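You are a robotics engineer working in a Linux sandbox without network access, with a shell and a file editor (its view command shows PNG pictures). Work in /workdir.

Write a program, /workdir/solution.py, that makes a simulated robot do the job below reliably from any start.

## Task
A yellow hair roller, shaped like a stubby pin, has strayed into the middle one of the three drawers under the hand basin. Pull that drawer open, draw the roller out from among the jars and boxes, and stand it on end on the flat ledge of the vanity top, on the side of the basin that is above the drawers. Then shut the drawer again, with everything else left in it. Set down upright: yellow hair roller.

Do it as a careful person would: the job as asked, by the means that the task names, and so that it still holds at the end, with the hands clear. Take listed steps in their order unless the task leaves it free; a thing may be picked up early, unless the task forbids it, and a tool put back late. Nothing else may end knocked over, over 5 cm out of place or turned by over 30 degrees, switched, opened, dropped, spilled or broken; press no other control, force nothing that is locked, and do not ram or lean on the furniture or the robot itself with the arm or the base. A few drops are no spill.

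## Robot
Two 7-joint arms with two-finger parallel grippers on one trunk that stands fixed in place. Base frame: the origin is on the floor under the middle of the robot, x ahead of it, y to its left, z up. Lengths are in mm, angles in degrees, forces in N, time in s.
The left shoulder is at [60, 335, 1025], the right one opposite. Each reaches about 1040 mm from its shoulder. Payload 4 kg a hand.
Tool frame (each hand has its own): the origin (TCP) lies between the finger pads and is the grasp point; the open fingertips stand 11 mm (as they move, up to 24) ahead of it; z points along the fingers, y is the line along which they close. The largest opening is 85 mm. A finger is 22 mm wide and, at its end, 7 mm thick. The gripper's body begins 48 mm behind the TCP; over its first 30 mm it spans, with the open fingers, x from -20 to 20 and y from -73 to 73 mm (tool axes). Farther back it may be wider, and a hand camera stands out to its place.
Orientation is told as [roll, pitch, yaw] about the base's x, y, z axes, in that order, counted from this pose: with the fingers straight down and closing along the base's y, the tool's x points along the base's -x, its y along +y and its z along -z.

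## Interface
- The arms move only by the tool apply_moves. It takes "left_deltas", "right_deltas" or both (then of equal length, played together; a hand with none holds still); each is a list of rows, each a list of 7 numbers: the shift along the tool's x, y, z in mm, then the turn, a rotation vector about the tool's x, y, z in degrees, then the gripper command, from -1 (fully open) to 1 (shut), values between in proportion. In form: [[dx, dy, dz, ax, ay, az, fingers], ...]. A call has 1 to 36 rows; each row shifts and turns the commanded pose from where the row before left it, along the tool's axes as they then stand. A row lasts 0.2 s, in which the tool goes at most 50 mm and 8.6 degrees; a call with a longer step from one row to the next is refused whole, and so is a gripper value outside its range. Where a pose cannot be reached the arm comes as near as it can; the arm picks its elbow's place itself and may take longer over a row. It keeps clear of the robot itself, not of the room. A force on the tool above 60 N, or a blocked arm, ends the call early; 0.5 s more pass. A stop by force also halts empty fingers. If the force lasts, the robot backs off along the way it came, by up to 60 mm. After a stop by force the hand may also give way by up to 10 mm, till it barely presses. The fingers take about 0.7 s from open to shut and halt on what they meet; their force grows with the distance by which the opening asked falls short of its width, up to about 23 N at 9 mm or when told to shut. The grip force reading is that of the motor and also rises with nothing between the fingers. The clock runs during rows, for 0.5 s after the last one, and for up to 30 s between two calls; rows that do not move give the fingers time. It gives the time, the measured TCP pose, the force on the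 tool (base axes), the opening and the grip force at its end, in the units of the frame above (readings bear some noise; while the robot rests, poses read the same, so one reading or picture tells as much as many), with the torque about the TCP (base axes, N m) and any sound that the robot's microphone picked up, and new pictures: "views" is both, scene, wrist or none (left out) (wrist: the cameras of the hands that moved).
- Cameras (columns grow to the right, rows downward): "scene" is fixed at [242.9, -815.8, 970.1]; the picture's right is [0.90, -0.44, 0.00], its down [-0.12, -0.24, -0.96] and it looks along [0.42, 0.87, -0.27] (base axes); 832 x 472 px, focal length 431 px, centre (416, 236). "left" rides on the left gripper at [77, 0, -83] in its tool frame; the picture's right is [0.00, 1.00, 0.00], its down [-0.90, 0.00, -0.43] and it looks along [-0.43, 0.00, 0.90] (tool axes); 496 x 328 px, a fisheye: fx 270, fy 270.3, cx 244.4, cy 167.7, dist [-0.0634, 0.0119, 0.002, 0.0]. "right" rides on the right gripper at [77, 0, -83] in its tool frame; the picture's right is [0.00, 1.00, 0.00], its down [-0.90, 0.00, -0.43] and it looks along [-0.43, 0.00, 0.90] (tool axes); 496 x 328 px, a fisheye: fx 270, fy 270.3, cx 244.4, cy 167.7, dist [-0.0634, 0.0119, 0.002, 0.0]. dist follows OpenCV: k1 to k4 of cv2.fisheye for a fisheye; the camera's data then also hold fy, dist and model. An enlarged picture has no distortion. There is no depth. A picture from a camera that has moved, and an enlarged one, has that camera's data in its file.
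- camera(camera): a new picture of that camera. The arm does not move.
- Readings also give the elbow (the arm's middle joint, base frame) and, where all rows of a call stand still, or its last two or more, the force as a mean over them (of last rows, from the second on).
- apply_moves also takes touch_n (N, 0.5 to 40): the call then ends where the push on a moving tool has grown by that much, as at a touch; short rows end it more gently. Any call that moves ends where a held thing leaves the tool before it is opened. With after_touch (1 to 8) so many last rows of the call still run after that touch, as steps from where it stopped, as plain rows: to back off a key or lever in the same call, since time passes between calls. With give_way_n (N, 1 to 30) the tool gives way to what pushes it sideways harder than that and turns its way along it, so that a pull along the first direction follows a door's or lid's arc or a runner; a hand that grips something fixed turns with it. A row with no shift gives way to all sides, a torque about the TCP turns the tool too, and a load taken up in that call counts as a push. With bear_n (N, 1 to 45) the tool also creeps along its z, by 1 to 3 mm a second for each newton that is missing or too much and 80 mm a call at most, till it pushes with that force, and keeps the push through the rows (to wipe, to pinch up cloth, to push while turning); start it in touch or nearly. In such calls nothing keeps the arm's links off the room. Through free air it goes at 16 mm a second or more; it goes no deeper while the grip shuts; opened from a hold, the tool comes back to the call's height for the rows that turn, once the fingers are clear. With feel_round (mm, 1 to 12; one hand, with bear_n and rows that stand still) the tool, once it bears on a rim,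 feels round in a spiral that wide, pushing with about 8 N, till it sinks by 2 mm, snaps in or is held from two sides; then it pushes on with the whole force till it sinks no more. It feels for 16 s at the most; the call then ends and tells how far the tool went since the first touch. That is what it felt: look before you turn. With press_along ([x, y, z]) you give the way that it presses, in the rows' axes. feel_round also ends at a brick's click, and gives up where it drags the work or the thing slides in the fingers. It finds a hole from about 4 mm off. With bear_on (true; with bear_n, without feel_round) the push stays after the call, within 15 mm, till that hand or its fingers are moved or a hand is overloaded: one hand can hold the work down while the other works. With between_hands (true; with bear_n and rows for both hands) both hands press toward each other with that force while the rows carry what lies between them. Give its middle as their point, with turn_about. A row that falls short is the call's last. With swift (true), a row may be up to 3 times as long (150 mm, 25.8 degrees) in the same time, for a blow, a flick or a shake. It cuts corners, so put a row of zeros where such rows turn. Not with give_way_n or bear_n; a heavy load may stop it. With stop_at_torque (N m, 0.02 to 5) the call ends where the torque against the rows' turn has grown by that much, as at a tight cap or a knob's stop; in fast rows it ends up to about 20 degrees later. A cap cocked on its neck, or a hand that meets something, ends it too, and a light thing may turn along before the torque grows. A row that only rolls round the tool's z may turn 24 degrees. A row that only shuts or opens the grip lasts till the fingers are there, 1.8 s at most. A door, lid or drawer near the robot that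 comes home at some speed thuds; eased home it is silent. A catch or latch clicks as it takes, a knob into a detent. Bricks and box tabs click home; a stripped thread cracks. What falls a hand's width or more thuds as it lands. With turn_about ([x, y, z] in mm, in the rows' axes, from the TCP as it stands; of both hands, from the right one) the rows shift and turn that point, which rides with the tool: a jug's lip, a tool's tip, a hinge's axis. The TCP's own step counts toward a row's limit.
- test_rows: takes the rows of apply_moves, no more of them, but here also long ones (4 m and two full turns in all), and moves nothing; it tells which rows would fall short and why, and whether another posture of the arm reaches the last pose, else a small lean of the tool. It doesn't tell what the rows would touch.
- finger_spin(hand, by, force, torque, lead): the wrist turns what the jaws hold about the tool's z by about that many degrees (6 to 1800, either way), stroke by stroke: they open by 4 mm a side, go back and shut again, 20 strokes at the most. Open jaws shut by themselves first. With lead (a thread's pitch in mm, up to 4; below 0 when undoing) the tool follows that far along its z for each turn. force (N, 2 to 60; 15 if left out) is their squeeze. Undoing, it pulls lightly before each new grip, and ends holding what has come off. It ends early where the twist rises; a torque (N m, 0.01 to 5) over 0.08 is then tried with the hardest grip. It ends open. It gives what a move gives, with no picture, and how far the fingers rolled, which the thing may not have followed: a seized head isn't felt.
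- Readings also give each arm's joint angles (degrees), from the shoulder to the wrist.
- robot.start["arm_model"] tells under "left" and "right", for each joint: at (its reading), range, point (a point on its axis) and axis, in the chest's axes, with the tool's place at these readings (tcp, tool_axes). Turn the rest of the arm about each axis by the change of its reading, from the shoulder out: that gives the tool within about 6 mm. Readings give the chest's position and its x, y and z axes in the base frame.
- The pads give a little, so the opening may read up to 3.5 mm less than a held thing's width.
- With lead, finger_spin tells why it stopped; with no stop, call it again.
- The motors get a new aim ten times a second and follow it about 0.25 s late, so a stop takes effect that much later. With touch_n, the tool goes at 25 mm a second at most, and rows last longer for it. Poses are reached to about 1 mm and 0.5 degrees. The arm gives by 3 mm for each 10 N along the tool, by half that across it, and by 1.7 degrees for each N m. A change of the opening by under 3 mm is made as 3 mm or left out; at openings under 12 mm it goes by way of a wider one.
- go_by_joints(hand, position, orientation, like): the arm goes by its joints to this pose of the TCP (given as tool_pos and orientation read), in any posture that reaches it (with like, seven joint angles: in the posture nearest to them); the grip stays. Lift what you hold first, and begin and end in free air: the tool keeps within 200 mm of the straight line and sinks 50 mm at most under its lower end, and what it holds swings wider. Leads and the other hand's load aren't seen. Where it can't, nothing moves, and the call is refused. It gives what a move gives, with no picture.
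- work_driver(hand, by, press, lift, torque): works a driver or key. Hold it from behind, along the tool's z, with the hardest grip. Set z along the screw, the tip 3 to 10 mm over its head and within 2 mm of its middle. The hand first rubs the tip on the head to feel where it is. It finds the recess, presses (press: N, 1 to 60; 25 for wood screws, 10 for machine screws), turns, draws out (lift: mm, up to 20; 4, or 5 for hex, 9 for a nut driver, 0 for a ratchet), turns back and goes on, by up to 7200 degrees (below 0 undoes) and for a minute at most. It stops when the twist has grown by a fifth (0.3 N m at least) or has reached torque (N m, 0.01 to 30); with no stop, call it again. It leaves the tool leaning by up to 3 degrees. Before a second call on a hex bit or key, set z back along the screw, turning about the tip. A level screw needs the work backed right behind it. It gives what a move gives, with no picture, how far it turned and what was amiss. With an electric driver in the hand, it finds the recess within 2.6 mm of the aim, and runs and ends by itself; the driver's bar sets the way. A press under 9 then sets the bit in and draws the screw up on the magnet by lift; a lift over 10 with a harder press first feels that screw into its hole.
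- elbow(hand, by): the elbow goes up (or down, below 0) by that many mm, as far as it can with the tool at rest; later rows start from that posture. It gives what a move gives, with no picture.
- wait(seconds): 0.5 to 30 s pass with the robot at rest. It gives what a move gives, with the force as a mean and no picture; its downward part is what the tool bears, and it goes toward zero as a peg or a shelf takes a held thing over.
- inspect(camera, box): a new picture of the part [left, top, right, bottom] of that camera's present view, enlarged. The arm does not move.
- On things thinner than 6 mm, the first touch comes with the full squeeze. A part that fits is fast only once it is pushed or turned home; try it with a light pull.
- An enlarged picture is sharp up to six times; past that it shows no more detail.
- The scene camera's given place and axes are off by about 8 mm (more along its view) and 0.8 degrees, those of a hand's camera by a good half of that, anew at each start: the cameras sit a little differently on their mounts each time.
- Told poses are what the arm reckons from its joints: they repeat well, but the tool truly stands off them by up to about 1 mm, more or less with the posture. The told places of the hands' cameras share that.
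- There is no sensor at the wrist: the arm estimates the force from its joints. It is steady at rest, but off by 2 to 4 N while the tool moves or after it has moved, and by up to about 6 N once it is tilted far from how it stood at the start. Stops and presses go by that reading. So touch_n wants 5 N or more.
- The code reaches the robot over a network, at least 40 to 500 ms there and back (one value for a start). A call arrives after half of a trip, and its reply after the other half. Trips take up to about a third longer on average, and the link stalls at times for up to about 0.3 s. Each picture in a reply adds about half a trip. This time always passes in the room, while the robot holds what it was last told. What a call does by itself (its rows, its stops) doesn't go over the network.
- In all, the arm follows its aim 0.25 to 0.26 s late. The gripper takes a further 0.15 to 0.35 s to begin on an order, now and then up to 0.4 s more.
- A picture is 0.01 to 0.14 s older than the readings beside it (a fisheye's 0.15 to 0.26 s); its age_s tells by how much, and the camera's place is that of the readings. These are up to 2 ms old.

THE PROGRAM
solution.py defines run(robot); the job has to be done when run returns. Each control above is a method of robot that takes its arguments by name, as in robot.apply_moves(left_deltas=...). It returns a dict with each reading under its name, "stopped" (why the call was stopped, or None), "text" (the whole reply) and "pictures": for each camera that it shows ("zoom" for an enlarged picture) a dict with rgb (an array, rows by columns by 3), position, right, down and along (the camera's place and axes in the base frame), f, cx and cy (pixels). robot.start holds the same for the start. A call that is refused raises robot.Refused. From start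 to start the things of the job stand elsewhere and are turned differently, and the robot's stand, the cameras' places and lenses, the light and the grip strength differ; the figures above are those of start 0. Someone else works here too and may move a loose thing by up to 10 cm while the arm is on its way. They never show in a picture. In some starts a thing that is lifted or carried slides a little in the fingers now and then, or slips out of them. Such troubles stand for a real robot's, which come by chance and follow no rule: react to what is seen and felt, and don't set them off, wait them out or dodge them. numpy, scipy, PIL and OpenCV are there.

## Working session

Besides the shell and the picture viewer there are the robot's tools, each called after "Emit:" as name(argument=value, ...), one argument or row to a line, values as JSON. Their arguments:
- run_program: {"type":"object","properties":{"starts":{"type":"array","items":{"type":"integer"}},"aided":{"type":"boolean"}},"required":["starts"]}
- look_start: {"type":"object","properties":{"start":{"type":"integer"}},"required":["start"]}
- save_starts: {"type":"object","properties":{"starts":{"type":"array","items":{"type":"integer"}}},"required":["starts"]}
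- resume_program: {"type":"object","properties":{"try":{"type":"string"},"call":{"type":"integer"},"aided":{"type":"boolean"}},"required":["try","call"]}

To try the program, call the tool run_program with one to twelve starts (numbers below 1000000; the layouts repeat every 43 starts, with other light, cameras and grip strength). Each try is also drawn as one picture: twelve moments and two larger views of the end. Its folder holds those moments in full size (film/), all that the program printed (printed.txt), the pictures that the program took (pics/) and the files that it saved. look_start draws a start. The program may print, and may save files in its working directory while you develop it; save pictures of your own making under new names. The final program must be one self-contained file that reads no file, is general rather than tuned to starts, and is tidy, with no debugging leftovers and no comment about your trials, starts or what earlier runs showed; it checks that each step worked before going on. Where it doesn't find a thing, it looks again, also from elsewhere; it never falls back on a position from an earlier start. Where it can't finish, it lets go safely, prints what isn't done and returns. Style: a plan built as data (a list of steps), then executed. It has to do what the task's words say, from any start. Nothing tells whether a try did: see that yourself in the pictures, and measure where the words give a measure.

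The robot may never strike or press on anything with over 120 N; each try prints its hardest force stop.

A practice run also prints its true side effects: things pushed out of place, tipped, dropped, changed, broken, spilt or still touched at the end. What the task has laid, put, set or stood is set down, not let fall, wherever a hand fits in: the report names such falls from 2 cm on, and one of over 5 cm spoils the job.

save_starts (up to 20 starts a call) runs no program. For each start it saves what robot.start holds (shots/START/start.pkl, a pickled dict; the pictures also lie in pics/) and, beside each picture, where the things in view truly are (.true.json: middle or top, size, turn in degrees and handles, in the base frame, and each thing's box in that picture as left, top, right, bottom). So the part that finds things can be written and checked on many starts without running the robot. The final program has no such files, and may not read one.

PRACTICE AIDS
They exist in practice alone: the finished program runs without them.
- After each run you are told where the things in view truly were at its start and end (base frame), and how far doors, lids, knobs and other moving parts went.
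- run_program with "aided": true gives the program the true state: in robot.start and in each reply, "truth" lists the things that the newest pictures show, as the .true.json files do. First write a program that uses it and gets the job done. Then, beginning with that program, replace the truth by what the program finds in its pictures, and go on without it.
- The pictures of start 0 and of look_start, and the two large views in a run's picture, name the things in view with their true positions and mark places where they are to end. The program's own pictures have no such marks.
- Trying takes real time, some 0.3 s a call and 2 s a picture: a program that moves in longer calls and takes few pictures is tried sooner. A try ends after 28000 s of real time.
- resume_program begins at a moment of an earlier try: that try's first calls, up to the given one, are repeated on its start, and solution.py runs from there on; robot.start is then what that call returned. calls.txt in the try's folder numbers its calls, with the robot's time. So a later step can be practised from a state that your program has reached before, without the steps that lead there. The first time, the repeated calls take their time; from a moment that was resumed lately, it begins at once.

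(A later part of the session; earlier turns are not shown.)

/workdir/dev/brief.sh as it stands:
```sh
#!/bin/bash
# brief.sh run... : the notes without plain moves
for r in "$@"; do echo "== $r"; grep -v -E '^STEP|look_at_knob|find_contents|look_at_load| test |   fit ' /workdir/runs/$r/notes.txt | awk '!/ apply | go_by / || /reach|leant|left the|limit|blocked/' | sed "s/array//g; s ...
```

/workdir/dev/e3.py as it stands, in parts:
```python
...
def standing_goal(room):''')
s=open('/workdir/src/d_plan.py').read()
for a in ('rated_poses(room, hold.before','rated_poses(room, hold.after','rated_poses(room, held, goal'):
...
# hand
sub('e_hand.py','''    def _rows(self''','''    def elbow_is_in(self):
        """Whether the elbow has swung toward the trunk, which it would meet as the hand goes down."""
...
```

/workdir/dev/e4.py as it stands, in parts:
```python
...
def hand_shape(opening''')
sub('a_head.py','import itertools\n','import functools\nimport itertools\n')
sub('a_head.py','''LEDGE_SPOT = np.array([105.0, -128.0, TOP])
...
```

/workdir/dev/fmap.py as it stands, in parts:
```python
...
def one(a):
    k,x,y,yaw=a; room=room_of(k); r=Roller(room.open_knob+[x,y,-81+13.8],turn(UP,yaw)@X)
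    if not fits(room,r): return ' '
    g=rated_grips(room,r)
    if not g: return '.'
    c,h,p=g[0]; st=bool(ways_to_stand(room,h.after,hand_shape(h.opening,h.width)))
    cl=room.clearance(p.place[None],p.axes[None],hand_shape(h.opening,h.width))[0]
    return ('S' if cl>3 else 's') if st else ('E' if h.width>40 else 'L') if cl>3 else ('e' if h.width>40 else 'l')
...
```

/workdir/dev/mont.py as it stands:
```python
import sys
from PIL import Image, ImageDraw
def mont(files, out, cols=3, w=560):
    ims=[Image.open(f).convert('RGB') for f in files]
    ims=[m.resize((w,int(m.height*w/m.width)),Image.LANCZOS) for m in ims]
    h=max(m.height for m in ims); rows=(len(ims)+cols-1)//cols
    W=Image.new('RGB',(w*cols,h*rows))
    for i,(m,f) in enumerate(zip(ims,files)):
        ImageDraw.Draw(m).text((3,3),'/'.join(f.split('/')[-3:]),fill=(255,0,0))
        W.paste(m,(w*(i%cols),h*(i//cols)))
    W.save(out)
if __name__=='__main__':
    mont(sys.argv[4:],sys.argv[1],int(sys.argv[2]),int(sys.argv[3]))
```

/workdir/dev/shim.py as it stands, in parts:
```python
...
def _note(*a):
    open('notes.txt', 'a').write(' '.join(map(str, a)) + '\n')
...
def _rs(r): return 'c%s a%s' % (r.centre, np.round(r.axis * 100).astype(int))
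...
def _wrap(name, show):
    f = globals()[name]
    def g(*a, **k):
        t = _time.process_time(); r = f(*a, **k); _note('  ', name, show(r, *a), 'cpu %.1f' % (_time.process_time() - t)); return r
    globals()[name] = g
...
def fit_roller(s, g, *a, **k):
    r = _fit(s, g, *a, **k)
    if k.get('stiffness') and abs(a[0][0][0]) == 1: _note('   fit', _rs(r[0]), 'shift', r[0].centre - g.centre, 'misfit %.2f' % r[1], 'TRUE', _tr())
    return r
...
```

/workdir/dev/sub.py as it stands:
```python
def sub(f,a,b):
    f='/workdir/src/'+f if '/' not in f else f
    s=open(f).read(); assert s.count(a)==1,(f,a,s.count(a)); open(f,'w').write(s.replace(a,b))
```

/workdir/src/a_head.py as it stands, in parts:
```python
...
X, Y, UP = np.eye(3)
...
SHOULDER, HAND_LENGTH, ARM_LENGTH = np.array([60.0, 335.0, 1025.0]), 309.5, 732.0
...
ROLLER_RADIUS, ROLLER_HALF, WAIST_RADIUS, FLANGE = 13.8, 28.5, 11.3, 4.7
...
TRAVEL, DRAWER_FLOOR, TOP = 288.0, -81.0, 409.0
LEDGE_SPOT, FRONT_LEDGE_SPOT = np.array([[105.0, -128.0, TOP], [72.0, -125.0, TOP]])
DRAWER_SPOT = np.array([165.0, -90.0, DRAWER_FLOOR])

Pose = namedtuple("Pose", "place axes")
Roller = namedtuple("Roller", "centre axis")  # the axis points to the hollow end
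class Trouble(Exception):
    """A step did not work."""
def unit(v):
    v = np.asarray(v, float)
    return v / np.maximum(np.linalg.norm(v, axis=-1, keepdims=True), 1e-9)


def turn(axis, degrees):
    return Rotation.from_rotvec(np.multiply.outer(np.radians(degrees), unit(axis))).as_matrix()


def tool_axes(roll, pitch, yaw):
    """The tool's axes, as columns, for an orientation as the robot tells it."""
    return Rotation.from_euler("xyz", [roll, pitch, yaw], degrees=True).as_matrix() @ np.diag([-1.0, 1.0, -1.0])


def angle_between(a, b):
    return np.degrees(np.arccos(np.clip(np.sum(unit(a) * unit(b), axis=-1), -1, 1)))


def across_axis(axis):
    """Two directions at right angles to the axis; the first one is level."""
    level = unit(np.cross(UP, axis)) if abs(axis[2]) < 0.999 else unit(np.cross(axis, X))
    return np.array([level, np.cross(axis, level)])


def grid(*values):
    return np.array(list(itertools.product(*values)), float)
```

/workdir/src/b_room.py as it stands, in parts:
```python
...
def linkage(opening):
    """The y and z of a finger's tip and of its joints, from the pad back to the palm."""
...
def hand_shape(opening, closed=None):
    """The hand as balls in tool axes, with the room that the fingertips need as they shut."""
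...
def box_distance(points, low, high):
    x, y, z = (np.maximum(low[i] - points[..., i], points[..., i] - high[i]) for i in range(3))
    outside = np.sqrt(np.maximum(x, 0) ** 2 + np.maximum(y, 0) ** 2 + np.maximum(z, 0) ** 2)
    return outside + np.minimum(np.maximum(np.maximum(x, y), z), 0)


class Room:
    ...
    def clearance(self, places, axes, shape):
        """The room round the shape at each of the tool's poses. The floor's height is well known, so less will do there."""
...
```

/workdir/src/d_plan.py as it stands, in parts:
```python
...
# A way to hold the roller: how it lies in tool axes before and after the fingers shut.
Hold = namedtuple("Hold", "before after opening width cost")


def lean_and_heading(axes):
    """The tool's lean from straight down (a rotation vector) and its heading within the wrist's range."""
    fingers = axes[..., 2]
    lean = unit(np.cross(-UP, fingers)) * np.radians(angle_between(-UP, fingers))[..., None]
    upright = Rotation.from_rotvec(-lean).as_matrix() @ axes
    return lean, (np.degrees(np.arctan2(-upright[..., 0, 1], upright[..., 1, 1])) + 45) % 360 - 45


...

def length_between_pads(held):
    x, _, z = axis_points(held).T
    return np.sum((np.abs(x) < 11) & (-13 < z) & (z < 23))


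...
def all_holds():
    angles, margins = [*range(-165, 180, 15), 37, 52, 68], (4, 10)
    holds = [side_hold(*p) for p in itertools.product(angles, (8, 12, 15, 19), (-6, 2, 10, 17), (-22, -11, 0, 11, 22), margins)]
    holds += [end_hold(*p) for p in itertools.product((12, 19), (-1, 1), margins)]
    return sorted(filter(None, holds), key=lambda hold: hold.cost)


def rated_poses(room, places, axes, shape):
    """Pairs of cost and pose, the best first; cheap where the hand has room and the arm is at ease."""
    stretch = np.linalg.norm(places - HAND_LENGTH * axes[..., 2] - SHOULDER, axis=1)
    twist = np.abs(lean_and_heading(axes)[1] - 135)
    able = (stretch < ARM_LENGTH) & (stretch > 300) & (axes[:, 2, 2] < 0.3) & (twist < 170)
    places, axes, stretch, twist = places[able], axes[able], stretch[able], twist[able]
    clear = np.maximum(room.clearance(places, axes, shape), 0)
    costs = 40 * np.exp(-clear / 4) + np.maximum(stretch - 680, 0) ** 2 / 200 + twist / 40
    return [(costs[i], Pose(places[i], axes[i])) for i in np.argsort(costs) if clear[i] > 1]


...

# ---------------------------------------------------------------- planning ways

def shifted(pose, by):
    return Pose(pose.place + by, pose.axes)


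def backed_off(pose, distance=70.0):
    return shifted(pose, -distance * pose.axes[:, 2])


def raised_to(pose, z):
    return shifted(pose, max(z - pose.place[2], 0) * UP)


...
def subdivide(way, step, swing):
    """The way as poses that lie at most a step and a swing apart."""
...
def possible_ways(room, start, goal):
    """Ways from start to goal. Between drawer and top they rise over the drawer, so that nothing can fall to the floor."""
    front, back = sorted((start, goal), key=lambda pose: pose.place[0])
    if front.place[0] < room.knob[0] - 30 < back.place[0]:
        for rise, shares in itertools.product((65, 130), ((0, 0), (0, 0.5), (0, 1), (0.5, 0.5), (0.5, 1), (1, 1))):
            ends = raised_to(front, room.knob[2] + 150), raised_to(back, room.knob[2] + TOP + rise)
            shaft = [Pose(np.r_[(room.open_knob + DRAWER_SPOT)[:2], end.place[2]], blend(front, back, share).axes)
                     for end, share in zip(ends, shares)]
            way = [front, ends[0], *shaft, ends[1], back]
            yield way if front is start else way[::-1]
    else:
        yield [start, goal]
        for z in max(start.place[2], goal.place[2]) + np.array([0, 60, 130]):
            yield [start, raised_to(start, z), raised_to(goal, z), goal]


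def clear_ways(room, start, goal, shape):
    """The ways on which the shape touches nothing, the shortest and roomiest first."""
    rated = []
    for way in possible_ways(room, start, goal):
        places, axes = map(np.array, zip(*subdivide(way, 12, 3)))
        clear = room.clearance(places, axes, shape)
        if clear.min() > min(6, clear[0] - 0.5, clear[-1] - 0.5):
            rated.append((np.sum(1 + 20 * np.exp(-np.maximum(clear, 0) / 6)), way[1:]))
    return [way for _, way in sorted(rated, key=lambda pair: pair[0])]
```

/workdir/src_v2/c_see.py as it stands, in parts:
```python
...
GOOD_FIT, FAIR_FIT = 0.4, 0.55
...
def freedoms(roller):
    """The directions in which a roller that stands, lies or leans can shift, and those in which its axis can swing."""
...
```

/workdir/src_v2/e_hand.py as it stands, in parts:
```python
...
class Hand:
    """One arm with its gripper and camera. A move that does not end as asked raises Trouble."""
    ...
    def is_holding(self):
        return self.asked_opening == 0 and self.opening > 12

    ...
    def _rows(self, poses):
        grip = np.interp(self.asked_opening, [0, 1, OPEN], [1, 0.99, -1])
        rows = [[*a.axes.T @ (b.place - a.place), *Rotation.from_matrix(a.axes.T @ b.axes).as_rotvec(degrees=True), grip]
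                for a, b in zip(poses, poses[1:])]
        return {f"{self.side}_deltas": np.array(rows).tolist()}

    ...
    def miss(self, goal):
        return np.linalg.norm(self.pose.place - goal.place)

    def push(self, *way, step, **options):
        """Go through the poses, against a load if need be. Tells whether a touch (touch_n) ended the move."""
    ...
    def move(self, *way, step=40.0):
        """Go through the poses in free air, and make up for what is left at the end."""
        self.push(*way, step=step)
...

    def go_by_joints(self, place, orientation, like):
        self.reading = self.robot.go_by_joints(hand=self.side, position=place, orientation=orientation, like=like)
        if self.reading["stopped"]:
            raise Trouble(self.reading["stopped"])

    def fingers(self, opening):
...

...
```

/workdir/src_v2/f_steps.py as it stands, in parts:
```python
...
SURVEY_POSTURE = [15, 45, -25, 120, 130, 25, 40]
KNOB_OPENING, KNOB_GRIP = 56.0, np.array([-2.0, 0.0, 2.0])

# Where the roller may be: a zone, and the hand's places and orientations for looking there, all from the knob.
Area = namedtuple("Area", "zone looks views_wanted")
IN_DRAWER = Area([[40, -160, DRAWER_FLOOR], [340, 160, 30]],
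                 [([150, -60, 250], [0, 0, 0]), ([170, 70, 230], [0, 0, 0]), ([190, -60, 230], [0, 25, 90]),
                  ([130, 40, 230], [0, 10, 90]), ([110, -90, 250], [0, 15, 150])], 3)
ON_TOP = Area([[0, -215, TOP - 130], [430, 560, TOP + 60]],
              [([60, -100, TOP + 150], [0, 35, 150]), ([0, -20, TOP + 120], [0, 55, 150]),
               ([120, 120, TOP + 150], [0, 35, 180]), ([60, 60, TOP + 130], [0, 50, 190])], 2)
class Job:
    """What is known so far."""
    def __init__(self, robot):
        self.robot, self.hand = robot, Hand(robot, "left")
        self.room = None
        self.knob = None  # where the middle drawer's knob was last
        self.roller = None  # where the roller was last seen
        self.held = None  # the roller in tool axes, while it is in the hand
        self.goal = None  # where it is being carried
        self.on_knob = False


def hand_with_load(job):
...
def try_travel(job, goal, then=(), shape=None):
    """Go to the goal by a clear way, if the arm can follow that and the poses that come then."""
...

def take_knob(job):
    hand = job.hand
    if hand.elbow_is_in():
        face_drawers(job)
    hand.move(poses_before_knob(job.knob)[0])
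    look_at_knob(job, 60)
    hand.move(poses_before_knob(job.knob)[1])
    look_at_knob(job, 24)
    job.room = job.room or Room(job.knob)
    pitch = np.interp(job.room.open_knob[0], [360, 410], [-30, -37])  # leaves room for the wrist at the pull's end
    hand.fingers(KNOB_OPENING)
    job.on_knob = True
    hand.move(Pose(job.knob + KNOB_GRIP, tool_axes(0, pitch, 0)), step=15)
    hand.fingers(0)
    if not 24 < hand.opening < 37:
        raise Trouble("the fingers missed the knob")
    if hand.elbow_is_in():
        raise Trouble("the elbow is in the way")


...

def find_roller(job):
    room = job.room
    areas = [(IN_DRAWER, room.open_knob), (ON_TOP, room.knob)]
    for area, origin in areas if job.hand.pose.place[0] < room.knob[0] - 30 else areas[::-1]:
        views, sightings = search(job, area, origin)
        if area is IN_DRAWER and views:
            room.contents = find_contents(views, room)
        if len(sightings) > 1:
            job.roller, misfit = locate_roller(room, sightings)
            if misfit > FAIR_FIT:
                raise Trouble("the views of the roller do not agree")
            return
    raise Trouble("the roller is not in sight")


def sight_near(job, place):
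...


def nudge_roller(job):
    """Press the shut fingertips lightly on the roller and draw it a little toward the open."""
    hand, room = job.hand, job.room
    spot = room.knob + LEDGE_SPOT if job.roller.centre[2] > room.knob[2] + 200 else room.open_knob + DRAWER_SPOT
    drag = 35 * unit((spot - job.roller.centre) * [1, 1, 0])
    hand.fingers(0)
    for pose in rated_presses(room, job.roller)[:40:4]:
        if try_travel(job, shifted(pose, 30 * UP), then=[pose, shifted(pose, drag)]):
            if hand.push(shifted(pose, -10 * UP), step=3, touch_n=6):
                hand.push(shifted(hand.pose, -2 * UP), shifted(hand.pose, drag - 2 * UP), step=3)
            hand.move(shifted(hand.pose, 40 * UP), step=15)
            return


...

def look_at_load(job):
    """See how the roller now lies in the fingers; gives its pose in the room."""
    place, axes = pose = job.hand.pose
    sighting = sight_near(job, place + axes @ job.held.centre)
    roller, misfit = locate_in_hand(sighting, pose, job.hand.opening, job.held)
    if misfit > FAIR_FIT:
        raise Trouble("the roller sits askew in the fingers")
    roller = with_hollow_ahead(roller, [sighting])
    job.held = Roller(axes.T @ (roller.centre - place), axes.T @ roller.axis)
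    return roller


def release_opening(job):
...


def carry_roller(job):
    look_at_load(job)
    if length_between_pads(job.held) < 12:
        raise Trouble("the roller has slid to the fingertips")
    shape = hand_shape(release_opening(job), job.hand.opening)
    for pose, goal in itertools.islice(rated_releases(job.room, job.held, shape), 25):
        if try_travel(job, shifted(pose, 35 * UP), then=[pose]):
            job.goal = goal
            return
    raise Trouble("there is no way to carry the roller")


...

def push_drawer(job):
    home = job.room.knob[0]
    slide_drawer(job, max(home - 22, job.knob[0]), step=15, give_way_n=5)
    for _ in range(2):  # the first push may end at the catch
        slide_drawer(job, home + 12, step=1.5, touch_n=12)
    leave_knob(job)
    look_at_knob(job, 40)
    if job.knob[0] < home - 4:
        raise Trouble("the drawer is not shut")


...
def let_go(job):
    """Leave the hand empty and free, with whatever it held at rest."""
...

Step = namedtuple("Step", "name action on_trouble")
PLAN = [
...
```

```bash
cd /workdir/dev && cat sub.py && cat > e5.py <<'E'
from sub import sub
import re
sub('a_head.py','DRAWER_SPOT = np.array([165.0, -90.0, DRAWER_FLOOR])','DRAWER_SPOT = np.array([140.0, -98.0, DRAWER_FLOOR])')
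sub('a_head.py','''    level = unit(np.cross(UP, axis)) if abs(axis[2]) < 0.999 else unit(np.cross(axis, X))
    return np.array([level, np.cross(axis, level)])''','''    x, y, z = axis
    level = unit([-y, x, 0] if abs(z) < 0.999 else [0, z, -y])
    return np.array([level, level @ [[0, z, -y], [-z, 0, x], [y, -x, 0]]])''')
s=open('/workdir/src/d_plan.py').read()
a=s.index('def rated_poses'); b=s.index('# ---------------------------------------------------------------- planning ways')
s=s[:a]+'''def by_cost(options):
    return sorted(options, key=lambda option: option.cost)


def rated_poses(room, places, axes, shape):
    """The poses that will do, the best first: those where the hand has room and the arm is at ease."""
    stretch = np.linalg.norm(places - HAND_LENGTH * axes[..., 2] - SHOULDER, axis=1)
    able = np.flatnonzero((stretch < ARM_LENGTH) & (stretch > 300) & (axes[:, 2, 2] < 0.3))
    options = []
    for i, clear in zip(able, room.clearance(places[able], axes[able], shape)):
        if clear > 1 and (twist := abs(lean_and_heading(axes[i])[1] - 135)) < 170:
            cost = 40 * np.exp(-clear / 4) + max(stretch[i] - 680, 0) ** 2 / 200 + twist / 40
            options.append(Option(cost, Pose(places[i], axes[i]), None))
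    return by_cost(options)


def poses_for(room, held, roller, shape):
    """The tool's poses, all round the roller's axis, that bring a roller so held to that place."""
    in_tool, in_room = (np.vstack([r.axis, across_axis(r.axis)]) for r in (held, roller))
    axes = in_room.T @ SPINS @ in_tool
    return [option._replace(purpose=roller) for option in rated_poses(room, roller.centre - axes @ held.centre, axes, shape)]


def ways_to_stand(room, held, shape):
    """The options for standing the held roller on the ledge."""
    goals = [Roller(room.knob + spot + ROLLER_HALF * UP, UP) for spot in (LEDGE_SPOT, FRONT_LEDGE_SPOT)]
    return by_cost(option._replace(cost=option.cost + 4 * rank)
                   for rank, goal in enumerate(goals) for option in poses_for(room, held, goal, shape))


def ways_to_grip(room, roller):
    """The options for gripping the roller. A hold that cannot stand it up costs much more."""
    grips, best = [], np.inf
    for hold in all_holds():
        if hold.cost > best + 3:
            break
        shape = hand_shape(hold.opening, hold.width)
        poses = poses_for(room, hold.before, roller, shape)
        if poses:
            stands = ways_to_stand(room, hold.after, shape)
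            extra = hold.cost + (stands[0].cost if stands else REGRIP_COST)
            grips += [Option(cost + extra, pose, hold) for cost, pose, _ in poses]
            best = min(best, poses[0].cost + extra)
    return by_cost(grips)


def ways_to_regrip(room, held, shape, spot):
    """The options for resting the held roller at the spot, rated by the grip that can then be had."""
    goals = [Roller(spot + ROLLER_RADIUS * UP, axis) for axis in turn(UP, np.arange(0, 360, 30)) @ X]
    options = []
    for goal in goals + [Roller(spot + ROLLER_HALF * UP, UP)]:
        poses = poses_for(room, held, goal, shape)
        grips = ways_to_grip(room, goal) if poses else []
        options += [option._replace(cost=option.cost / 2 + grips[0].cost) for option in poses if grips]
    return by_cost(options)


def ways_to_press(room, point):
    """The options for setting the lowest part of the shut fingertips on the point; the more upright the better."""
    leans = np.arange(-42, 43, 7)
    axes = np.array([tool_axes(roll, pitch, 0) @ turn(UP, twist)
                     for roll, pitch, twist in grid(leans, leans, range(0, 360, 30))])
    lowest = -unit(axes[:, 2] * [11, 7, 0]) * [11, 7, 0] + linkage(0)[0, 1] * UP
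    poses = rated_poses(room, point - np.einsum("nij,nj->ni", axes, lowest), axes, hand_shape(0))
    return by_cost(option._replace(cost=option.cost + 0.4 * angle_between(option.pose.axes[:, 2], -UP)) for option in poses)


def varied(options, shunned=()):
    """The first dozen options whose poses are unlike each other and unlike the shunned ones."""
    seen = list(shunned)
    for option in options:
        place, axes = option.pose
        if all(np.abs(axes - other.axes).max() > 0.2 or np.linalg.norm(place - other.place) > 15 for other in seen):
            seen.append(option.pose)
            yield option
        if len(seen) == len(shunned) + 12:
            return


'''+s[b:]
s=s.replace('''Hold = namedtuple("Hold", "before after opening width cost")
''','''Hold = namedtuple("Hold", "before after opening width cost")
# A pose of the tool, and what it is for: the hold that it takes, or the place where it leaves the roller.
Option = namedtuple("Option", "cost pose purpose")
SPINS = turn(X, np.arange(0, 360, 7.5))
REGRIP_COST = 40
''')
s=s.replace("(-13 < z) & (z < 23)","(-13 < z) & (z < reach)").replace("def length_between_pads(held):","def length_between_pads(held, reach=23):")
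s=s.replace("np.array([0, 60, 130])","np.array([0, 60, 130, 190])")
s=s.replace('''def clear_ways(room, start, goal, shape):''','''def clearance_along(room, way, shape):
    places, axes = map(np.array, zip(*subdivide(way, 12, 3)))
    return room.clearance(places, axes, shape)


def clear_ways(room, start, goal, shape):''')
s=s.replace('''        places, axes = map(np.array, zip(*subdivide(way, 12, 3)))
        clear = room.clearance(places, axes, shape)
        if clear.min() > min(6, clear[0] - 0.5, clear[-1] - 0.5):''','''        clear = clearance_along(room, way, shape)
        if clear.min() > min(6, clear[0] - 0.5, max(clear[-1] - 0.5, 0.5)):''')
open('/workdir/src/d_plan.py','w').write(s)

s=open('/workdir/src/f_steps.py').read()
a=s.index('def nudge_roller'); b=s.index('def look_at_load')
s=s[:a]+'''def is_on_top(job, place):
    return place[2] > job.room.knob[2] + 200


def open_spot(job, place):
    """The spot where the hand has the most room, at the level of this place: on the ledge or in the drawer."""
    return job.room.knob + LEDGE_SPOT if is_on_top(job, place) else job.room.open_knob + DRAWER_SPOT


def nudge_roller(job):
    """Press the shut fingertips lightly on the roller and draw it a little toward the open."""
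    hand, (centre, axis) = job.hand, job.roller
    toward = unit((open_spot(job, centre) - centre) * [1, 1, 0])
    top = centre + UP / max(np.hypot(*axis[:2]) / ROLLER_RADIUS, abs(axis[2]) / ROLLER_HALF)
    hand.fingers(0)
    for _, pose, _ in varied(ways_to_press(job.room, top - 2 * toward)):
        stroke = [shifted(pose, 30 * UP), pose, shifted(pose, 40 * toward)]
        if clearance_along(job.room, stroke, hand_shape(0)).min() > 0.5 and try_travel(job, stroke[0], then=stroke[1:]):
            hand.push(shifted(pose, -8 * UP), step=3, touch_n=6)
            hand.wipe(40 * toward, force=7)
            hand.move(shifted(hand.pose, 45 * UP), step=15)
            return


def hover_over_roller(job):
    """Bring the hand before the roller, ready for the best grip that the arm can reach."""
    for _, pose, hold in varied(ways_to_grip(job.room, job.roller), job.failed_grips):
        shape, way = hand_shape(hold.opening, hold.width), [backed_off(pose), pose, shifted(pose, LIFT)]
        if clearance_along(job.room, way, shape).min() > 0.5:
            job.hand.fingers(hold.opening)
            if try_travel(job, way[0], then=way[1:]):
                return hold, pose
    nudge_roller(job)
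    raise Trouble("there was no room for the fingers round the roller")


def grasp_roller(job):
    hand = job.hand
    for _ in range(3):
        hold, pose = hover_over_roller(job)
        before = job.roller
        job.roller, misfit = fit_roller([sight_near(job, before.centre)], before, *freedoms(before), stiffness=0.1)
        shift = job.roller.centre - before.centre
        if misfit > FAIR_FIT or np.linalg.norm(shift) > 12:
            raise Trouble("the roller has moved")
        if np.linalg.norm(shift) < 2.5 and angle_between(before.axis, job.roller.axis) < 5:
            break
    pose = shifted(pose, shift)
    hand.move(backed_off(pose, 55))
    hand.push(pose, step=4, touch_n=8)
    if hand.miss(pose) < 4:
        hand.fingers(0)
    if not hand.is_holding() or abs(hand.opening + 1 - hold.width) > 4:
        job.failed_grips.append(pose)
        hand.fingers(hold.opening)
        hand.move(backed_off(hand.pose), step=15)
        raise Trouble("the fingers did not get round the roller")
    job.held = hold.after
    hand.move(shifted(hand.pose, LIFT), step=15)


'''+s[b:]
a=s.index('def carry_roller'); b=s.index('def push_drawer')
s=s[:a]+'''def carry_to(job, options):
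    for _, pose, goal in varied(options):
        if try_travel(job, shifted(pose, LIFT), then=[pose, backed_off(pose)]):
            job.goal = goal
            return True
    return False


def carry_roller(job):
    """Carry the roller to the ledge or, if this hold will not stand it up, to where a better one can be had."""
    room, roller = job.room, look_at_load(job)
    if length_between_pads(job.held, reach=27) < 12 and not is_on_top(job, roller.centre):
        raise Trouble("the roller has slid to the fingertips")
    shape = hand_shape(release_opening(job), job.hand.opening)
    if not (carry_to(job, ways_to_stand(room, job.held, shape))
            or carry_to(job, ways_to_regrip(room, job.held, shape, open_spot(job, roller.centre)))):
        raise Trouble("there is no way to carry the roller")


def set_down(job):
    """Lower the roller till it is felt and seen to rest, then let go."""
    hand, touches = job.hand, 0
    while True:
        roller = look_at_load(job)
        if angle_between(roller.axis, job.goal.axis) > 10:
            raise Trouble("the roller has turned in the fingers")
        gap = roller.centre[2] - job.goal.centre[2]
        if touches > 2 or touches > 0 and gap < 5:
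            break
        if not hand.push(shifted(hand.pose, -(gap + 12) * UP), step=3, touch_n=6):
            raise Trouble("the roller met nothing to rest on")
        touches += 1
    release_roller(job)


def release_roller(job):
    job.hand.fingers(release_opening(job))
    job.held = None
    away = backed_off(job.hand.pose)
    job.hand.move(away, raised_to(away, job.hand.pose.place[2] + 55), step=15)


def check_roller(job):
    find_roller(job)
    place = job.roller.centre - ROLLER_HALF * UP - job.room.knob
    if angle_between(job.roller.axis, UP) > 8 or box_distance(place, *LEDGE) > 0:
        raise Trouble("the roller does not stand on the ledge yet")


'''+s[b:]
s=s.replace('''        self.on_knob = False

''','''        self.failed_grips = []
        self.on_knob = False

''',1)
s=s.replace('''KNOB_OPENING, KNOB_GRIP = 56.0, np.array([-2.0, 0.0, 2.0])
''','''KNOB_OPENING, KNOB_GRIP = 56.0, np.array([-2.0, 0.0, 2.0])
LIFT = 35 * UP
''')
s=s.replace('''def take_knob(job):
    hand = job.hand
''','''def take_knob(job):
    hand = job.hand
    let_go(job)
''')
s=s.replace('''def find_roller(job):
    room = job.room
    areas = [(IN_DRAWER, room.open_knob), (ON_TOP, room.knob)]
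    for area, origin in areas if job.hand.pose.place[0] < room.knob[0] - 30 else areas[::-1]:''','''def find_roller(job):
    let_go(job)
    room = job.room
    areas = [(IN_DRAWER, room.open_knob), (ON_TOP, room.knob)]
    for area, origin in areas if job.hand.pose.place[0] < room.knob[0] - 30 else areas[::-1]:''')
a=s.index('Step = namedtuple')
s=s[:a]+'''# Each step checks its own result. On trouble the plan goes on from the step named, as long as tries are left.
Step = namedtuple("Step", "name action on_trouble tries")
PLAN = [
    Step("move the right hand aside", clear_the_way, "move the right hand aside", 3),
    Step("find the middle drawer", find_drawer, "find the middle drawer", 3),
    Step("take its knob", take_knob, "take its knob", 5),
    Step("pull the drawer open", pull_drawer, "take its knob", 5),
    Step("find the roller", find_roller, "find the roller", 12),
    Step("grasp the roller", grasp_roller, "find the roller", 40),
    Step("carry it to the ledge", carry_roller, "find the roller", 40),
    Step("set it down", set_down, "carry it to the ledge", 20),
    Step("check that it stands", check_roller, "grasp the roller", 30),
    Step("return to the drawer", face_drawers, "return to the drawer", 3),
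    Step("take the knob again", take_knob, "take the knob again", 5),
    Step("push the drawer shut", push_drawer, "take the knob again", 5),
    Step("withdraw the hand", withdraw, "withdraw the hand", 3),
]


def attempt(name, action, job):
    try:
        action(job)
        return True
    except (Trouble, job.robot.Refused) as trouble:
        print(f"Could not {name}: {trouble}.")
        return False


def run(robot):
    job, names = Job(robot), [step.name for step in PLAN]
    failures, index = dict.fromkeys(names, 0), 0
    while index < len(PLAN):
        step = PLAN[index]
        if attempt(step.name, step.action, job):
            index += 1
            continue
        failures[step.name] += 1
        index = names.index(step.on_trouble)
        if failures[step.name] == step.tries:
            attempt("let go", let_go, job)
            print("Not done:", "; ".join(names[index:]))
            return
    print("The roller stands on the ledge and the drawer is shut.")
'''
open('/workdir/src/f_steps.py','w').write(s)
sub('a_head.py','''LEDGE_SPOT, FRONT_LEDGE_SPOT =''','''LEDGE = np.array([[55.0, -175.0, TOP - 4], [400.0, -82.0, TOP + 4]])
LEDGE_SPOT, FRONT_LEDGE_SPOT =''')
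sub('e_hand.py','''    def go_by_joints(self, place''','''    def wipe(self, by, force):
        """Shift the tool while it presses downward."""
        rows = self._rows(subdivide([self.pose, shifted(self.pose, by)], 5, 7))
        self.reading = self.robot.apply_moves(**rows, bear_n=force, press_along=(-self.pose.axes[2]).tolist())

    def go_by_joints(self, place''')
E
python3 e5.py && cat >> shim.py <<'E'
_wrap('carry_to', lambda r, job, o: (r, len(o), r and (_rs(job.goal), 'lean', np.round(lean_and_heading(job.hand.pose.axes)[0] * 57.3), 'head %.0f' % lean_and_heading(job.hand.pose.axes)[1])))
E
cat > drops.py <<'E'


# ======== development: let the first long carries end in a drop
import random as _random
_DROPS = [NDROPS]; _RANGE = RANGE
_move = Hand.move
def _dropping_move(hand, *way, step=40.0):
    if step == 28 and way[-1].place[2] > 780 and hand.pose.place[2] < 600 and _DROPS[0] > 0:
        _DROPS[0] -= 1
        poses = subdivide([hand.pose, *way], 28, 7)
        rnd = _random.Random(int(hand.reading['clock'] * 10))
        ok = [i for i, p in enumerate(poses) if _RANGE[0] < p.place[2] < _RANGE[1] and i > 0]
        hand.push(*poses[1:rnd.choice(ok) + 1], step=30)
        _note('DROP at', hand.pose.place)
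        hand.fingers(hand.opening + 7); hand.fingers(0)
        raise Trouble('dropped on purpose')
    _move(hand, *way, step=step)
Hand.move = _dropping_move
E
cat > ../builddrop.sh <<'E'
#!/bin/bash
cd /workdir; sed "s/\[NDROPS\]/[$1]/; s/= RANGE/= ($2, $3)/" dev/drops.py > /tmp/drops.py; ./build.sh dev/shim.py /tmp/drops.py
E
chmod +x ../builddrop.sh; sed -i 's/rated_grips/ways_to_grip/; s/c,h,p=g\[0\]/c,p,h=g[0]/' fmap.py; time python3 fmap.py "[(698,7)]" "[-100]" "(80,140)"; cd ..; ./build.sh dev/shim.py; grep -n "apply_moves" runs/018_start16/calls.txt | sed -n 18,30p | cut -c1-150
```

```text
def sub(f,a,b):
    f='/workdir/src/'+f if '/' not in f else f
    s=open(f).read(); assert s.count(a)==1,(f,a,s.count(a)); open(f,'w').write(s.replace(a,b))
(698, 7) x=80         x=140       
y=-100    .s.......... ESSSSSESSSSs 10s
1133 solution.py
39:39 51.7 s apply_moves
40:40 55.2 s apply_moves
41:41 56.7 s apply_moves
42:42 58.0 s apply_moves
46:46 62.8 s apply_moves
48:48 68.1 s apply_moves
49:49 69.9 s apply_moves
53:53 72.8 s apply_moves
57:57 77.6 s apply_moves
60:60 84.8 s apply_moves
62:62 89.5 s apply_moves
63:63 92.8 s apply_moves
64:64 96.2 s apply_moves
real	0m10.712s
user	0m19.417s
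sys	0m0.147s
```

Emit:
run_program(
  starts=[14,16,19,22],
  aided=true,
)

```text
start 14: the program ran to its end; ended at 126 s after 84 calls; force stops 0; side effects: none; picture: runs/021_start14/film.png
truly, at the start (base frame, mm): vanity second drawer middle [863.0, 57.0, 344.0], slid to 0.0 (shut 0.0, open 288.0); vanity top top [931.0, -73.0, 780.0], turned -90.0 degrees
truly, at the end (base frame, mm): vanity second drawer middle [863.0, 57.0, 344.0], slid to 0.0 (shut 0.0, open 288.0); yellow hair roller middle [801.0, -69.0, 808.0], turned -69.0 degrees; vanity top top [931.0, -73.0, 780.0], turned -90.0 degrees; vanity top drawer middle [852.0, 57.0, 541.0], slid to 0.0 (shut 0.0, open 288.0); vanity door middle [732.0, 409.0, 372.0], turned to 0.0 degrees (shut 0.0, open 92.0)
truly, parts that move: vanity second drawer slides from 0 (shut) to 288 (open) mm: 0 at the start, 0 to 288 on the way, 0 at the end; vanity top drawer slides from 0 (shut) to 288 (open) mm: 0 at the start, 0 to 0 on the way, 0 at the end; vanity door turns from 0 (shut) to 92 (open) degrees: 0 at the start, 0 to 0 on the way, 0 at the end; vanity lowest drawer slides from 0 (shut) to 288 (open) mm: 0 at the start, 0 to 0 on the way, 0 at the end; basin mixer lever turns from 0 (shut) to 26 (open) degrees: -0 at the start, -0 to -0 on the way, -0 at the end
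The roller stands on the ledge and the drawer is shut.

start 16: the program ran to its end; ended at 116 s after 83 calls; force stops 0; side effects: none; picture: runs/021_start16/film.png
truly, at the start (base frame, mm): vanity second drawer middle [863.0, 7.0, 344.0], slid to 0.0 (shut 0.0, open 288.0); vanity top top [931.0, -123.0, 780.0], turned -90.0 degrees
truly, at the end (base frame, mm): vanity second drawer middle [863.0, 7.0, 344.0], slid to 0.0 (shut 0.0, open 288.0); yellow hair roller middle [805.0, -123.0, 808.0], turned -157.0 degrees; vanity top top [931.0, -123.0, 780.0], turned -90.0 degrees; vanity top drawer middle [852.0, 7.0, 541.0], slid to 0.0 (shut 0.0, open 288.0); vanity door middle [732.0, 359.0, 372.0], turned to 0.0 degrees (shut 0.0, open 92.0)
truly, parts that move: vanity second drawer slides from 0 (shut) to 288 (open) mm: 0 at the start, 0 to 288 on the way, 0 at the end; vanity top drawer slides from 0 (shut) to 288 (open) mm: 0 at the start, 0 to 0 on the way, 0 at the end; vanity door turns from 0 (shut) to 92 (open) degrees: 0 at the start, 0 to 0 on the way, 0 at the end; vanity lowest drawer slides from 0 (shut) to 288 (open) mm: 0 at the start, 0 to 0 on the way, 0 at the end; basin mixer lever turns from 0 (shut) to 26 (open) degrees: -0 at the start, -0 to -0 on the way, -0 at the end
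The roller stands on the ledge and the drawer is shut.

start 19: the program ran to its end; ended at 105 s after 83 calls; force stops 0; side effects: none; picture: runs/021_start19/film.png
truly, at the start (base frame, mm): vanity second drawer middle [863.0, 107.0, 344.0], slid to 0.0 (shut 0.0, open 288.0); vanity top top [931.0, -23.0, 780.0], turned -90.0 degrees
truly, at the end (base frame, mm): vanity second drawer middle [863.0, 107.0, 344.0], slid to 0.0 (shut 0.0, open 288.0); yellow hair roller middle [804.0, -20.0, 808.0], turned 53.0 degrees; vanity top top [931.0, -23.0, 780.0], turned -90.0 degrees; vanity top drawer middle [852.0, 107.0, 541.0], slid to 0.0 (shut 0.0, open 288.0); vanity door middle [732.0, 459.0, 372.0], turned to 0.0 degrees (shut 0.0, open 92.0)
truly, parts that move: vanity second drawer slides from 0 (shut) to 288 (open) mm: 0 at the start, 0 to 288 on the way, 0 at the end; vanity top drawer slides from 0 (shut) to 288 (open) mm: 0 at the start, 0 to 0 on the way, 0 at the end; vanity door turns from 0 (shut) to 92 (open) degrees: 0 at the start, 0 to 0 on the way, 0 at the end; vanity lowest drawer slides from 0 (shut) to 288 (open) mm: 0 at the start, 0 to 0 on the way, 0 at the end; basin mixer lever turns from 0 (shut) to 26 (open) degrees: -0 at the start, -0 to -0 on the way, -0 at the end
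The roller stands on the ledge and the drawer is shut.

start 22: the program ran to its end; ended at 291 s after 181 calls; force stops 0; side effects: none; picture: runs/021_start22/film.png
truly, at the start (base frame, mm): vanity second drawer middle [913.0, 57.0, 344.0], slid to 0.0 (shut 0.0, open 288.0); vanity top top [981.0, -73.0, 780.0], turned -90.0 degrees
truly, at the end (base frame, mm): vanity second drawer middle [913.0, 57.0, 344.0], slid to 0.0 (shut 0.0, open 288.0); yellow hair roller middle [850.0, -69.0, 808.0], turned 68.0 degrees; vanity top top [981.0, -73.0, 780.0], turned -90.0 degrees; vanity top drawer middle [902.0, 57.0, 541.0], slid to 0.0 (shut 0.0, open 288.0); vanity door middle [782.0, 409.0, 372.0], turned to 0.0 degrees (shut 0.0, open 92.0)
truly, parts that move: vanity second drawer slides from 0 (shut) to 288 (open) mm: 0 at the start, 0 to 288 on the way, 0 at the end; vanity top drawer slides from 0 (shut) to 288 (open) mm: 0 at the start, 0 to 0 on the way, 0 at the end; vanity door turns from 0 (shut) to 92 (open) degrees: 0 at the start, 0 to 0 on the way, 0 at the end; vanity lowest drawer slides from 0 (shut) to 288 (open) mm: 0 at the start, 0 to 0 on the way, 0 at the end; basin mixer lever turns from 0 (shut) to 26 (open) degrees: -0 at the start, -0 to -0 on the way, -0 at the end
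Could not carry it to the ledge: stopped in row 6 (left hand): the held thing left the tool; the commanded pose is now the measured one.
Could not check that it stands: the roller does not stand on the ledge yet.
Could not set it down: the roller is not where it was.
Could not carry it to the ledge: the roller is not where it was.
The roller stands on the ledge and the drawer is shut.
```

```bash
cd /workdir && W=200 dev/brief.sh 021_start14 021_start16 021_start19 021_start22
```

```text
== 021_start14
 locate_roller (c[547.5 -54.5 318.5] a[ 0 0 100], rel, [139, -112, -52], misfit 0.20, 3, TRUE, ([546, -54, 318] t 0 y -125)) 
 hover_over_roller (hold, c[-1.2 0. 13.6] a[ 60 0 -80], open 48 cost 1.6, clear, ([20.2])) 
 locate_in_hand (misfit 0.14, c[546.5 -55.1 351.1] a[ 0 4 100], TRUE, ([547, -54, 353] t 0 y -124)) 
 carry_to (True, 27, (c[801.9 -70.7 808.5] a[ 0 0 100], lean, ([-24., -24., 0.]), head 135)) 
 locate_in_hand (misfit 0.19, c[803.5 -71.5 844.7] a[ -5 4 100], TRUE, ([802, -69, 847] t 2 y -69)) 
 locate_in_hand (misfit 0.12, c[804.4 -71.5 807. ] a[ -6 5 100], TRUE, ([802, -70, 809] t 2 y -69)) 
 locate_roller (c[801.9 -67.1 808.5] a[ 0 0 100], rel, [393, -124, 438], misfit 0.22, 2, TRUE, ([801, -69, 808] t 0 y -69)) 
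== 021_start16
 locate_roller (c[ 551.7 -129.3 318.5] a[ 0 0 100], rel, [140, -136, -52], misfit 0.23, 3, TRUE, ([551, -130, 318] t 0 y 157)) 
 hover_over_roller (hold, c[-1.2 0. 20.6] a[ 60 0 -80], open 48 cost 6.5, clear, ([4.5])) 
 locate_in_hand (misfit 0.10, c[ 551.2 -130.3 351.5] a[ 0 1 100], TRUE, ([551, -130, 353] t 0 y 158)) 
 carry_to (True, 23, (c[ 804.6 -121.6 808.5] a[ 0 0 100], lean, ([-26., -26., 0.]), head 135)) 
 locate_in_hand (misfit 0.14, c[ 806.9 -123.7 840.5] a[ -4 4 100], TRUE, ([806, -122, 842] t 1 y -157)) 
 locate_in_hand (misfit 0.09, c[ 808.2 -124.4 807.7] a[ -4 4 100], TRUE, ([807, -123, 809] t 1 y -157)) 
 locate_roller (c[ 805.7 -122.5 808.5] a[ 0 0 100], rel, [394, -129, 438], misfit 0.21, 2, TRUE, ([805, -123, 808] t 0 y -157)) 
== 021_start19
 locate_roller (c[541.7 4.5 318.5] a[ 0 0 100], rel, [130, -102, -52], misfit 0.24, 3, TRUE, ([542, 3, 318] t 0 y 0)) 
 hover_over_roller (hold, c[-1. 0. 13.7] a[ 50 0 -87], open 48 cost 1.6, clear, ([14.9])) 
 locate_in_hand (misfit 0.41, c[540.9 1.4 356.7] a[ 0 -3 100], TRUE, ([541, 3, 354] t 0 y 0)) 
 carry_to (True, 30, (c[804.3 -21.6 808.5] a[ 0 0 100], lean, ([-22., -22., 0.]), head 135)) 
 locate_in_hand (misfit 0.16, c[803.3 -20.2 838.8] a[ -2 2 100], TRUE, ([803, -19, 839] t 1 y 53)) 
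 locate_in_hand (misfit 0.14, c[803.6 -20.7 808.4] a[ -2 2 100], TRUE, ([803, -19, 809] t 1 y 53)) 
 locate_roller (c[803.9 -23.4 808.5] a[ 0 0 100], rel, [393, -130, 438], misfit 0.19, 2, TRUE, ([804, -20, 808] t 0 y 53)) 
== 021_start22
 locate_roller (c[587.2 -53.9 318.5] a[ 0 0 100], rel, [129, -111, -52], misfit 0.21, 3, TRUE, ([585, -53, 318] t 0 y 49)) 
 hover_over_roller (hold, c[-6. 0. 20.] a[ 60 0 -80], open 48 cost 4, clear, ([10.3])) 
 locate_in_hand (misfit 0.13, c[587.4 -55.3 352.4] a[ 0 4 100], TRUE, ([588, -53, 353] t 0 y 50)) 
 46 apply 29 t 65.9 [586.7, -46.1, 497.9] [0.4, 37.2, 90.2] w 0 J [ -4 104 -54 62 42 25 64] stopped in row 6 the held thing left the tool
FAILED carry it to the ledge : stopped in row 6 the held thing left the tool
 locate_roller (c[631.6 -64.3 303.8] a[ 91 -41 0], rel, [173, -121, -67], misfit 0.32, 3, TRUE, ([629, -64, 303] t 90 y 65)) 
 hover_over_roller (hold, c[ 4.8 -2.2 21.8] a[ 80 -37 46], open 52 cost 26.8, clear, ([1.9])) 
 locate_in_hand (misfit 0.39, c[632.5 -66.6 335.6] a[ 69 -72 3], TRUE, ([632, -65, 337] t 90 y 45)) 
 carry_to (False, 0, False) 
 carry_to (True, 2, (c[598.5 -41. 303.8] a[ 0 -100 0], lean, ([-30., -6., 0.]), head 88)) 
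 locate_in_hand (misfit 0.36, c[599.2 -40.4 339.1] a[ 0 -100 -1], TRUE, ([599, -40, 341] t 92 y 1)) 
 locate_in_hand (misfit 0.37, c[598.7 -41.9 302.3] a[ -1 -100 3], TRUE, ([599, -41, 304] t 90 y 0)) 
 locate_roller (c[603.5 -42.5 303.8] a[ 1 -100 0], rel, [145, -99, -67], misfit 0.30, 3, TRUE, ([601, -41, 303] t 90 y 0)) 
FAILED check that it stands : the roller does not stand on the ledge yet
 hover_over_roller (hold, c[16.4 0. 14.6] a[-97 0 26], open 48 cost 11.3, clear, ([8.3])) 
 locate_in_hand (misfit 0.30, c[601.7 -39.8 336.4] a[ 2 -100 0], TRUE, ([602, -39, 338] t 90 y 0)) 
 carry_to (True, 7, (c[818.5 -68. 808.5] a[ 0 0 100], lean, ([ -0., -105., 0.]), head 0)) 
 locate_in_hand (misfit 0.48, c[819.6 -67.3 843.7] a[ 0 1 100], TRUE, ([818, -68, 843] t 1 y 67)) 
FAILED set it down : the roller is not where it was
FAILED carry it to the ledge : the roller is not where it was
 locate_roller (c[819.2 -67. 808.5] a[ 0 0 100], rel, [361, -124, 438], misfit 0.18, 2, TRUE, ([818, -67, 808] t 0 y 67)) 
 hover_over_roller (hold, c[-7.1 0. 15.1] a[ 71 0 -71], open 48 cost 3, clear, ([19.5])) 
 locate_in_hand (misfit 0.11, c[820.8 -67.4 841.2] a[ -2 2 100], TRUE, ([819, -66, 843] t 0 y 69)) 
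 carry_to (True, 23, (c[851.5 -71. 808.5] a[ 0 0 100], lean, ([-31., -31., 0.]), head 135)) 
 locate_in_hand (misfit 0.10, c[852.3 -71.2 843. ] a[ -2 2 100], TRUE, ([850, -69, 845] t 1 y 69)) 
 locate_in_hand (misfit 0.10, c[852.3 -71.9 806.9] a[ -3 2 100], TRUE, ([850, -70, 809] t 1 y 69)) 
 locate_roller (c[851.7 -67.5 808.5] a[ 0 0 100], rel, [393, -125, 438], misfit 0.20, 2, TRUE, ([850, -69, 808] t 0 y 68)) 
```

```bash
cd /workdir && grep -n -B8 -A8 "FAILED set it down" runs/021_start22/notes.txt | cut -c1-210; ls runs/021_start22/pics/*.png | tail -32 | xargs -n1 basename | tr '\n' ' '
```

```text
90-   look_at_load ('c[601.7 -39.8 336.4] a[   2 -100    0]', 'held', 'c[19.5  0.  17.6] a[-97   0  26]', 'TRUE', ([602.0, -39.0, 338.0], 'tilt', 90, 'yaw', 0.0)) cpu 0.1
91-    105 apply 36 t 154.8 [612.6, -43.0, 858.0] [-52.7, 35.0, 107.1] F [-2.4, 2.4, -3.6] w 26.8 J [ 88  68  64 108  16 -15 -34] 
92-    106 apply 25 t 160.7 [796.2, -67.2, 857.8] [-178.7, -75.2, 178.6] F [-2.5, 2.0, -3.7] w 25.6 J [ 72 116  93  61  47  26  19] 
93-   carry_to (True, 7, ('c[818.5 -68.  808.5] a[  0   0 100]', 'lean', array([  -0., -105.,    0.]), 'head 0')) cpu 0.4
94-STEP set it down
95-   locate_in_hand ('misfit 0.48', 'c[819.6 -67.3 843.7] a[  0   1 100]', 'TRUE', ([818.0, -68.0, 843.0], 'tilt', 1, 'yaw', 67.0)) cpu 0.5
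96-   look_at_load ('c[819.6 -67.3 843.7] a[  0   1 100]', 'held', 'c[19.6  0.  19. ] a[-97   0  26]', 'TRUE', ([818.0, -68.0, 843.0], 'tilt', 1, 'yaw', 67.0)) cpu 0.6
97-    109 apply 16 t 165.8 [795.7, -67.2, 823.8] [-178.5, -74.9, 178.4] F [-2.2, 1.3, -1.0] w 25.6 J [ 70 117  91  57  46  31  20] stopped in row 14 (left hand): the force on the tool changed by as much as was
98:FAILED set it down : the roller is not where it was
99-STEP carry it to the ledge
100-FAILED carry it to the ledge : the roller is not where it was
101-STEP find the roller
102-    112 apply 36 t 168.1 [795.2, -67.4, 823.7] [-179.5, -75.0, 179.6] F [-2.1, 1.9, -1.9] w 25.6 J [ 70 117  90  57  46  31  20] stopped in row 3 (left hand): the force on the tool changed by as much as was
103-    113 apply 1 t 169.7 [795.2, -67.3, 823.7] [-179.4, -75.1, 179.5] F [-2.1, 1.8, -2.5] w 51.6 J [ 70 117  90  57  46  31  20] 
104-    114 apply 10 t 172.4 [728.0, -67.3, 878.6] [-179.3, -75.2, 179.4] F [-2.2, 1.3, -2.4] w 51.6 J [ 83 112  85  76  61  25   8] 
105-    116 apply 15 t 176.7 [420.5, 59.7, 760.3] [-0.1, -25.3, -0.1] F [-0.1, 1.7, -1.2] w 51.6 J [ 98  79  86 126  83 -58  32] 
106-    117 go_by 0 t 183.4 [420.3, 59.9, 760.7] [0.0, -24.6, 0.0] F [-1.3, 2.0, -0.9] w 51.6 J [ 27  46 -32 124  96  40  43] 
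109_left.png 110_zoom.png 115_left.png 116_zoom.png 122_left.png 123_zoom.png 128_left.png 129_zoom.png 132_left.png 133_left.png 146_left.png 147_zoom.png 150_left.png 151_zoom.png 156_left.png 157_zoom.png 163_left.png 164_zoom.png 167_left.png 168_zoom.png 170_left.png 171_zoom.png 183_left.png 184_zoom.png 188_left.png 189_zoom.png 195_left.png 196_zoom.png 198_left.png 199_zoom.png 210_left.png 211_zoom.png 
```

```bash
cd /workdir/runs/021_start22 && python3 ../../dev/mont.py ../../dev/out.png 3 420 pics/122_left.png pics/128_left.png pics/129_zoom.png pics/132_left.png pics/146_left.png pics/150_left.png
```

```text
(no output)
```

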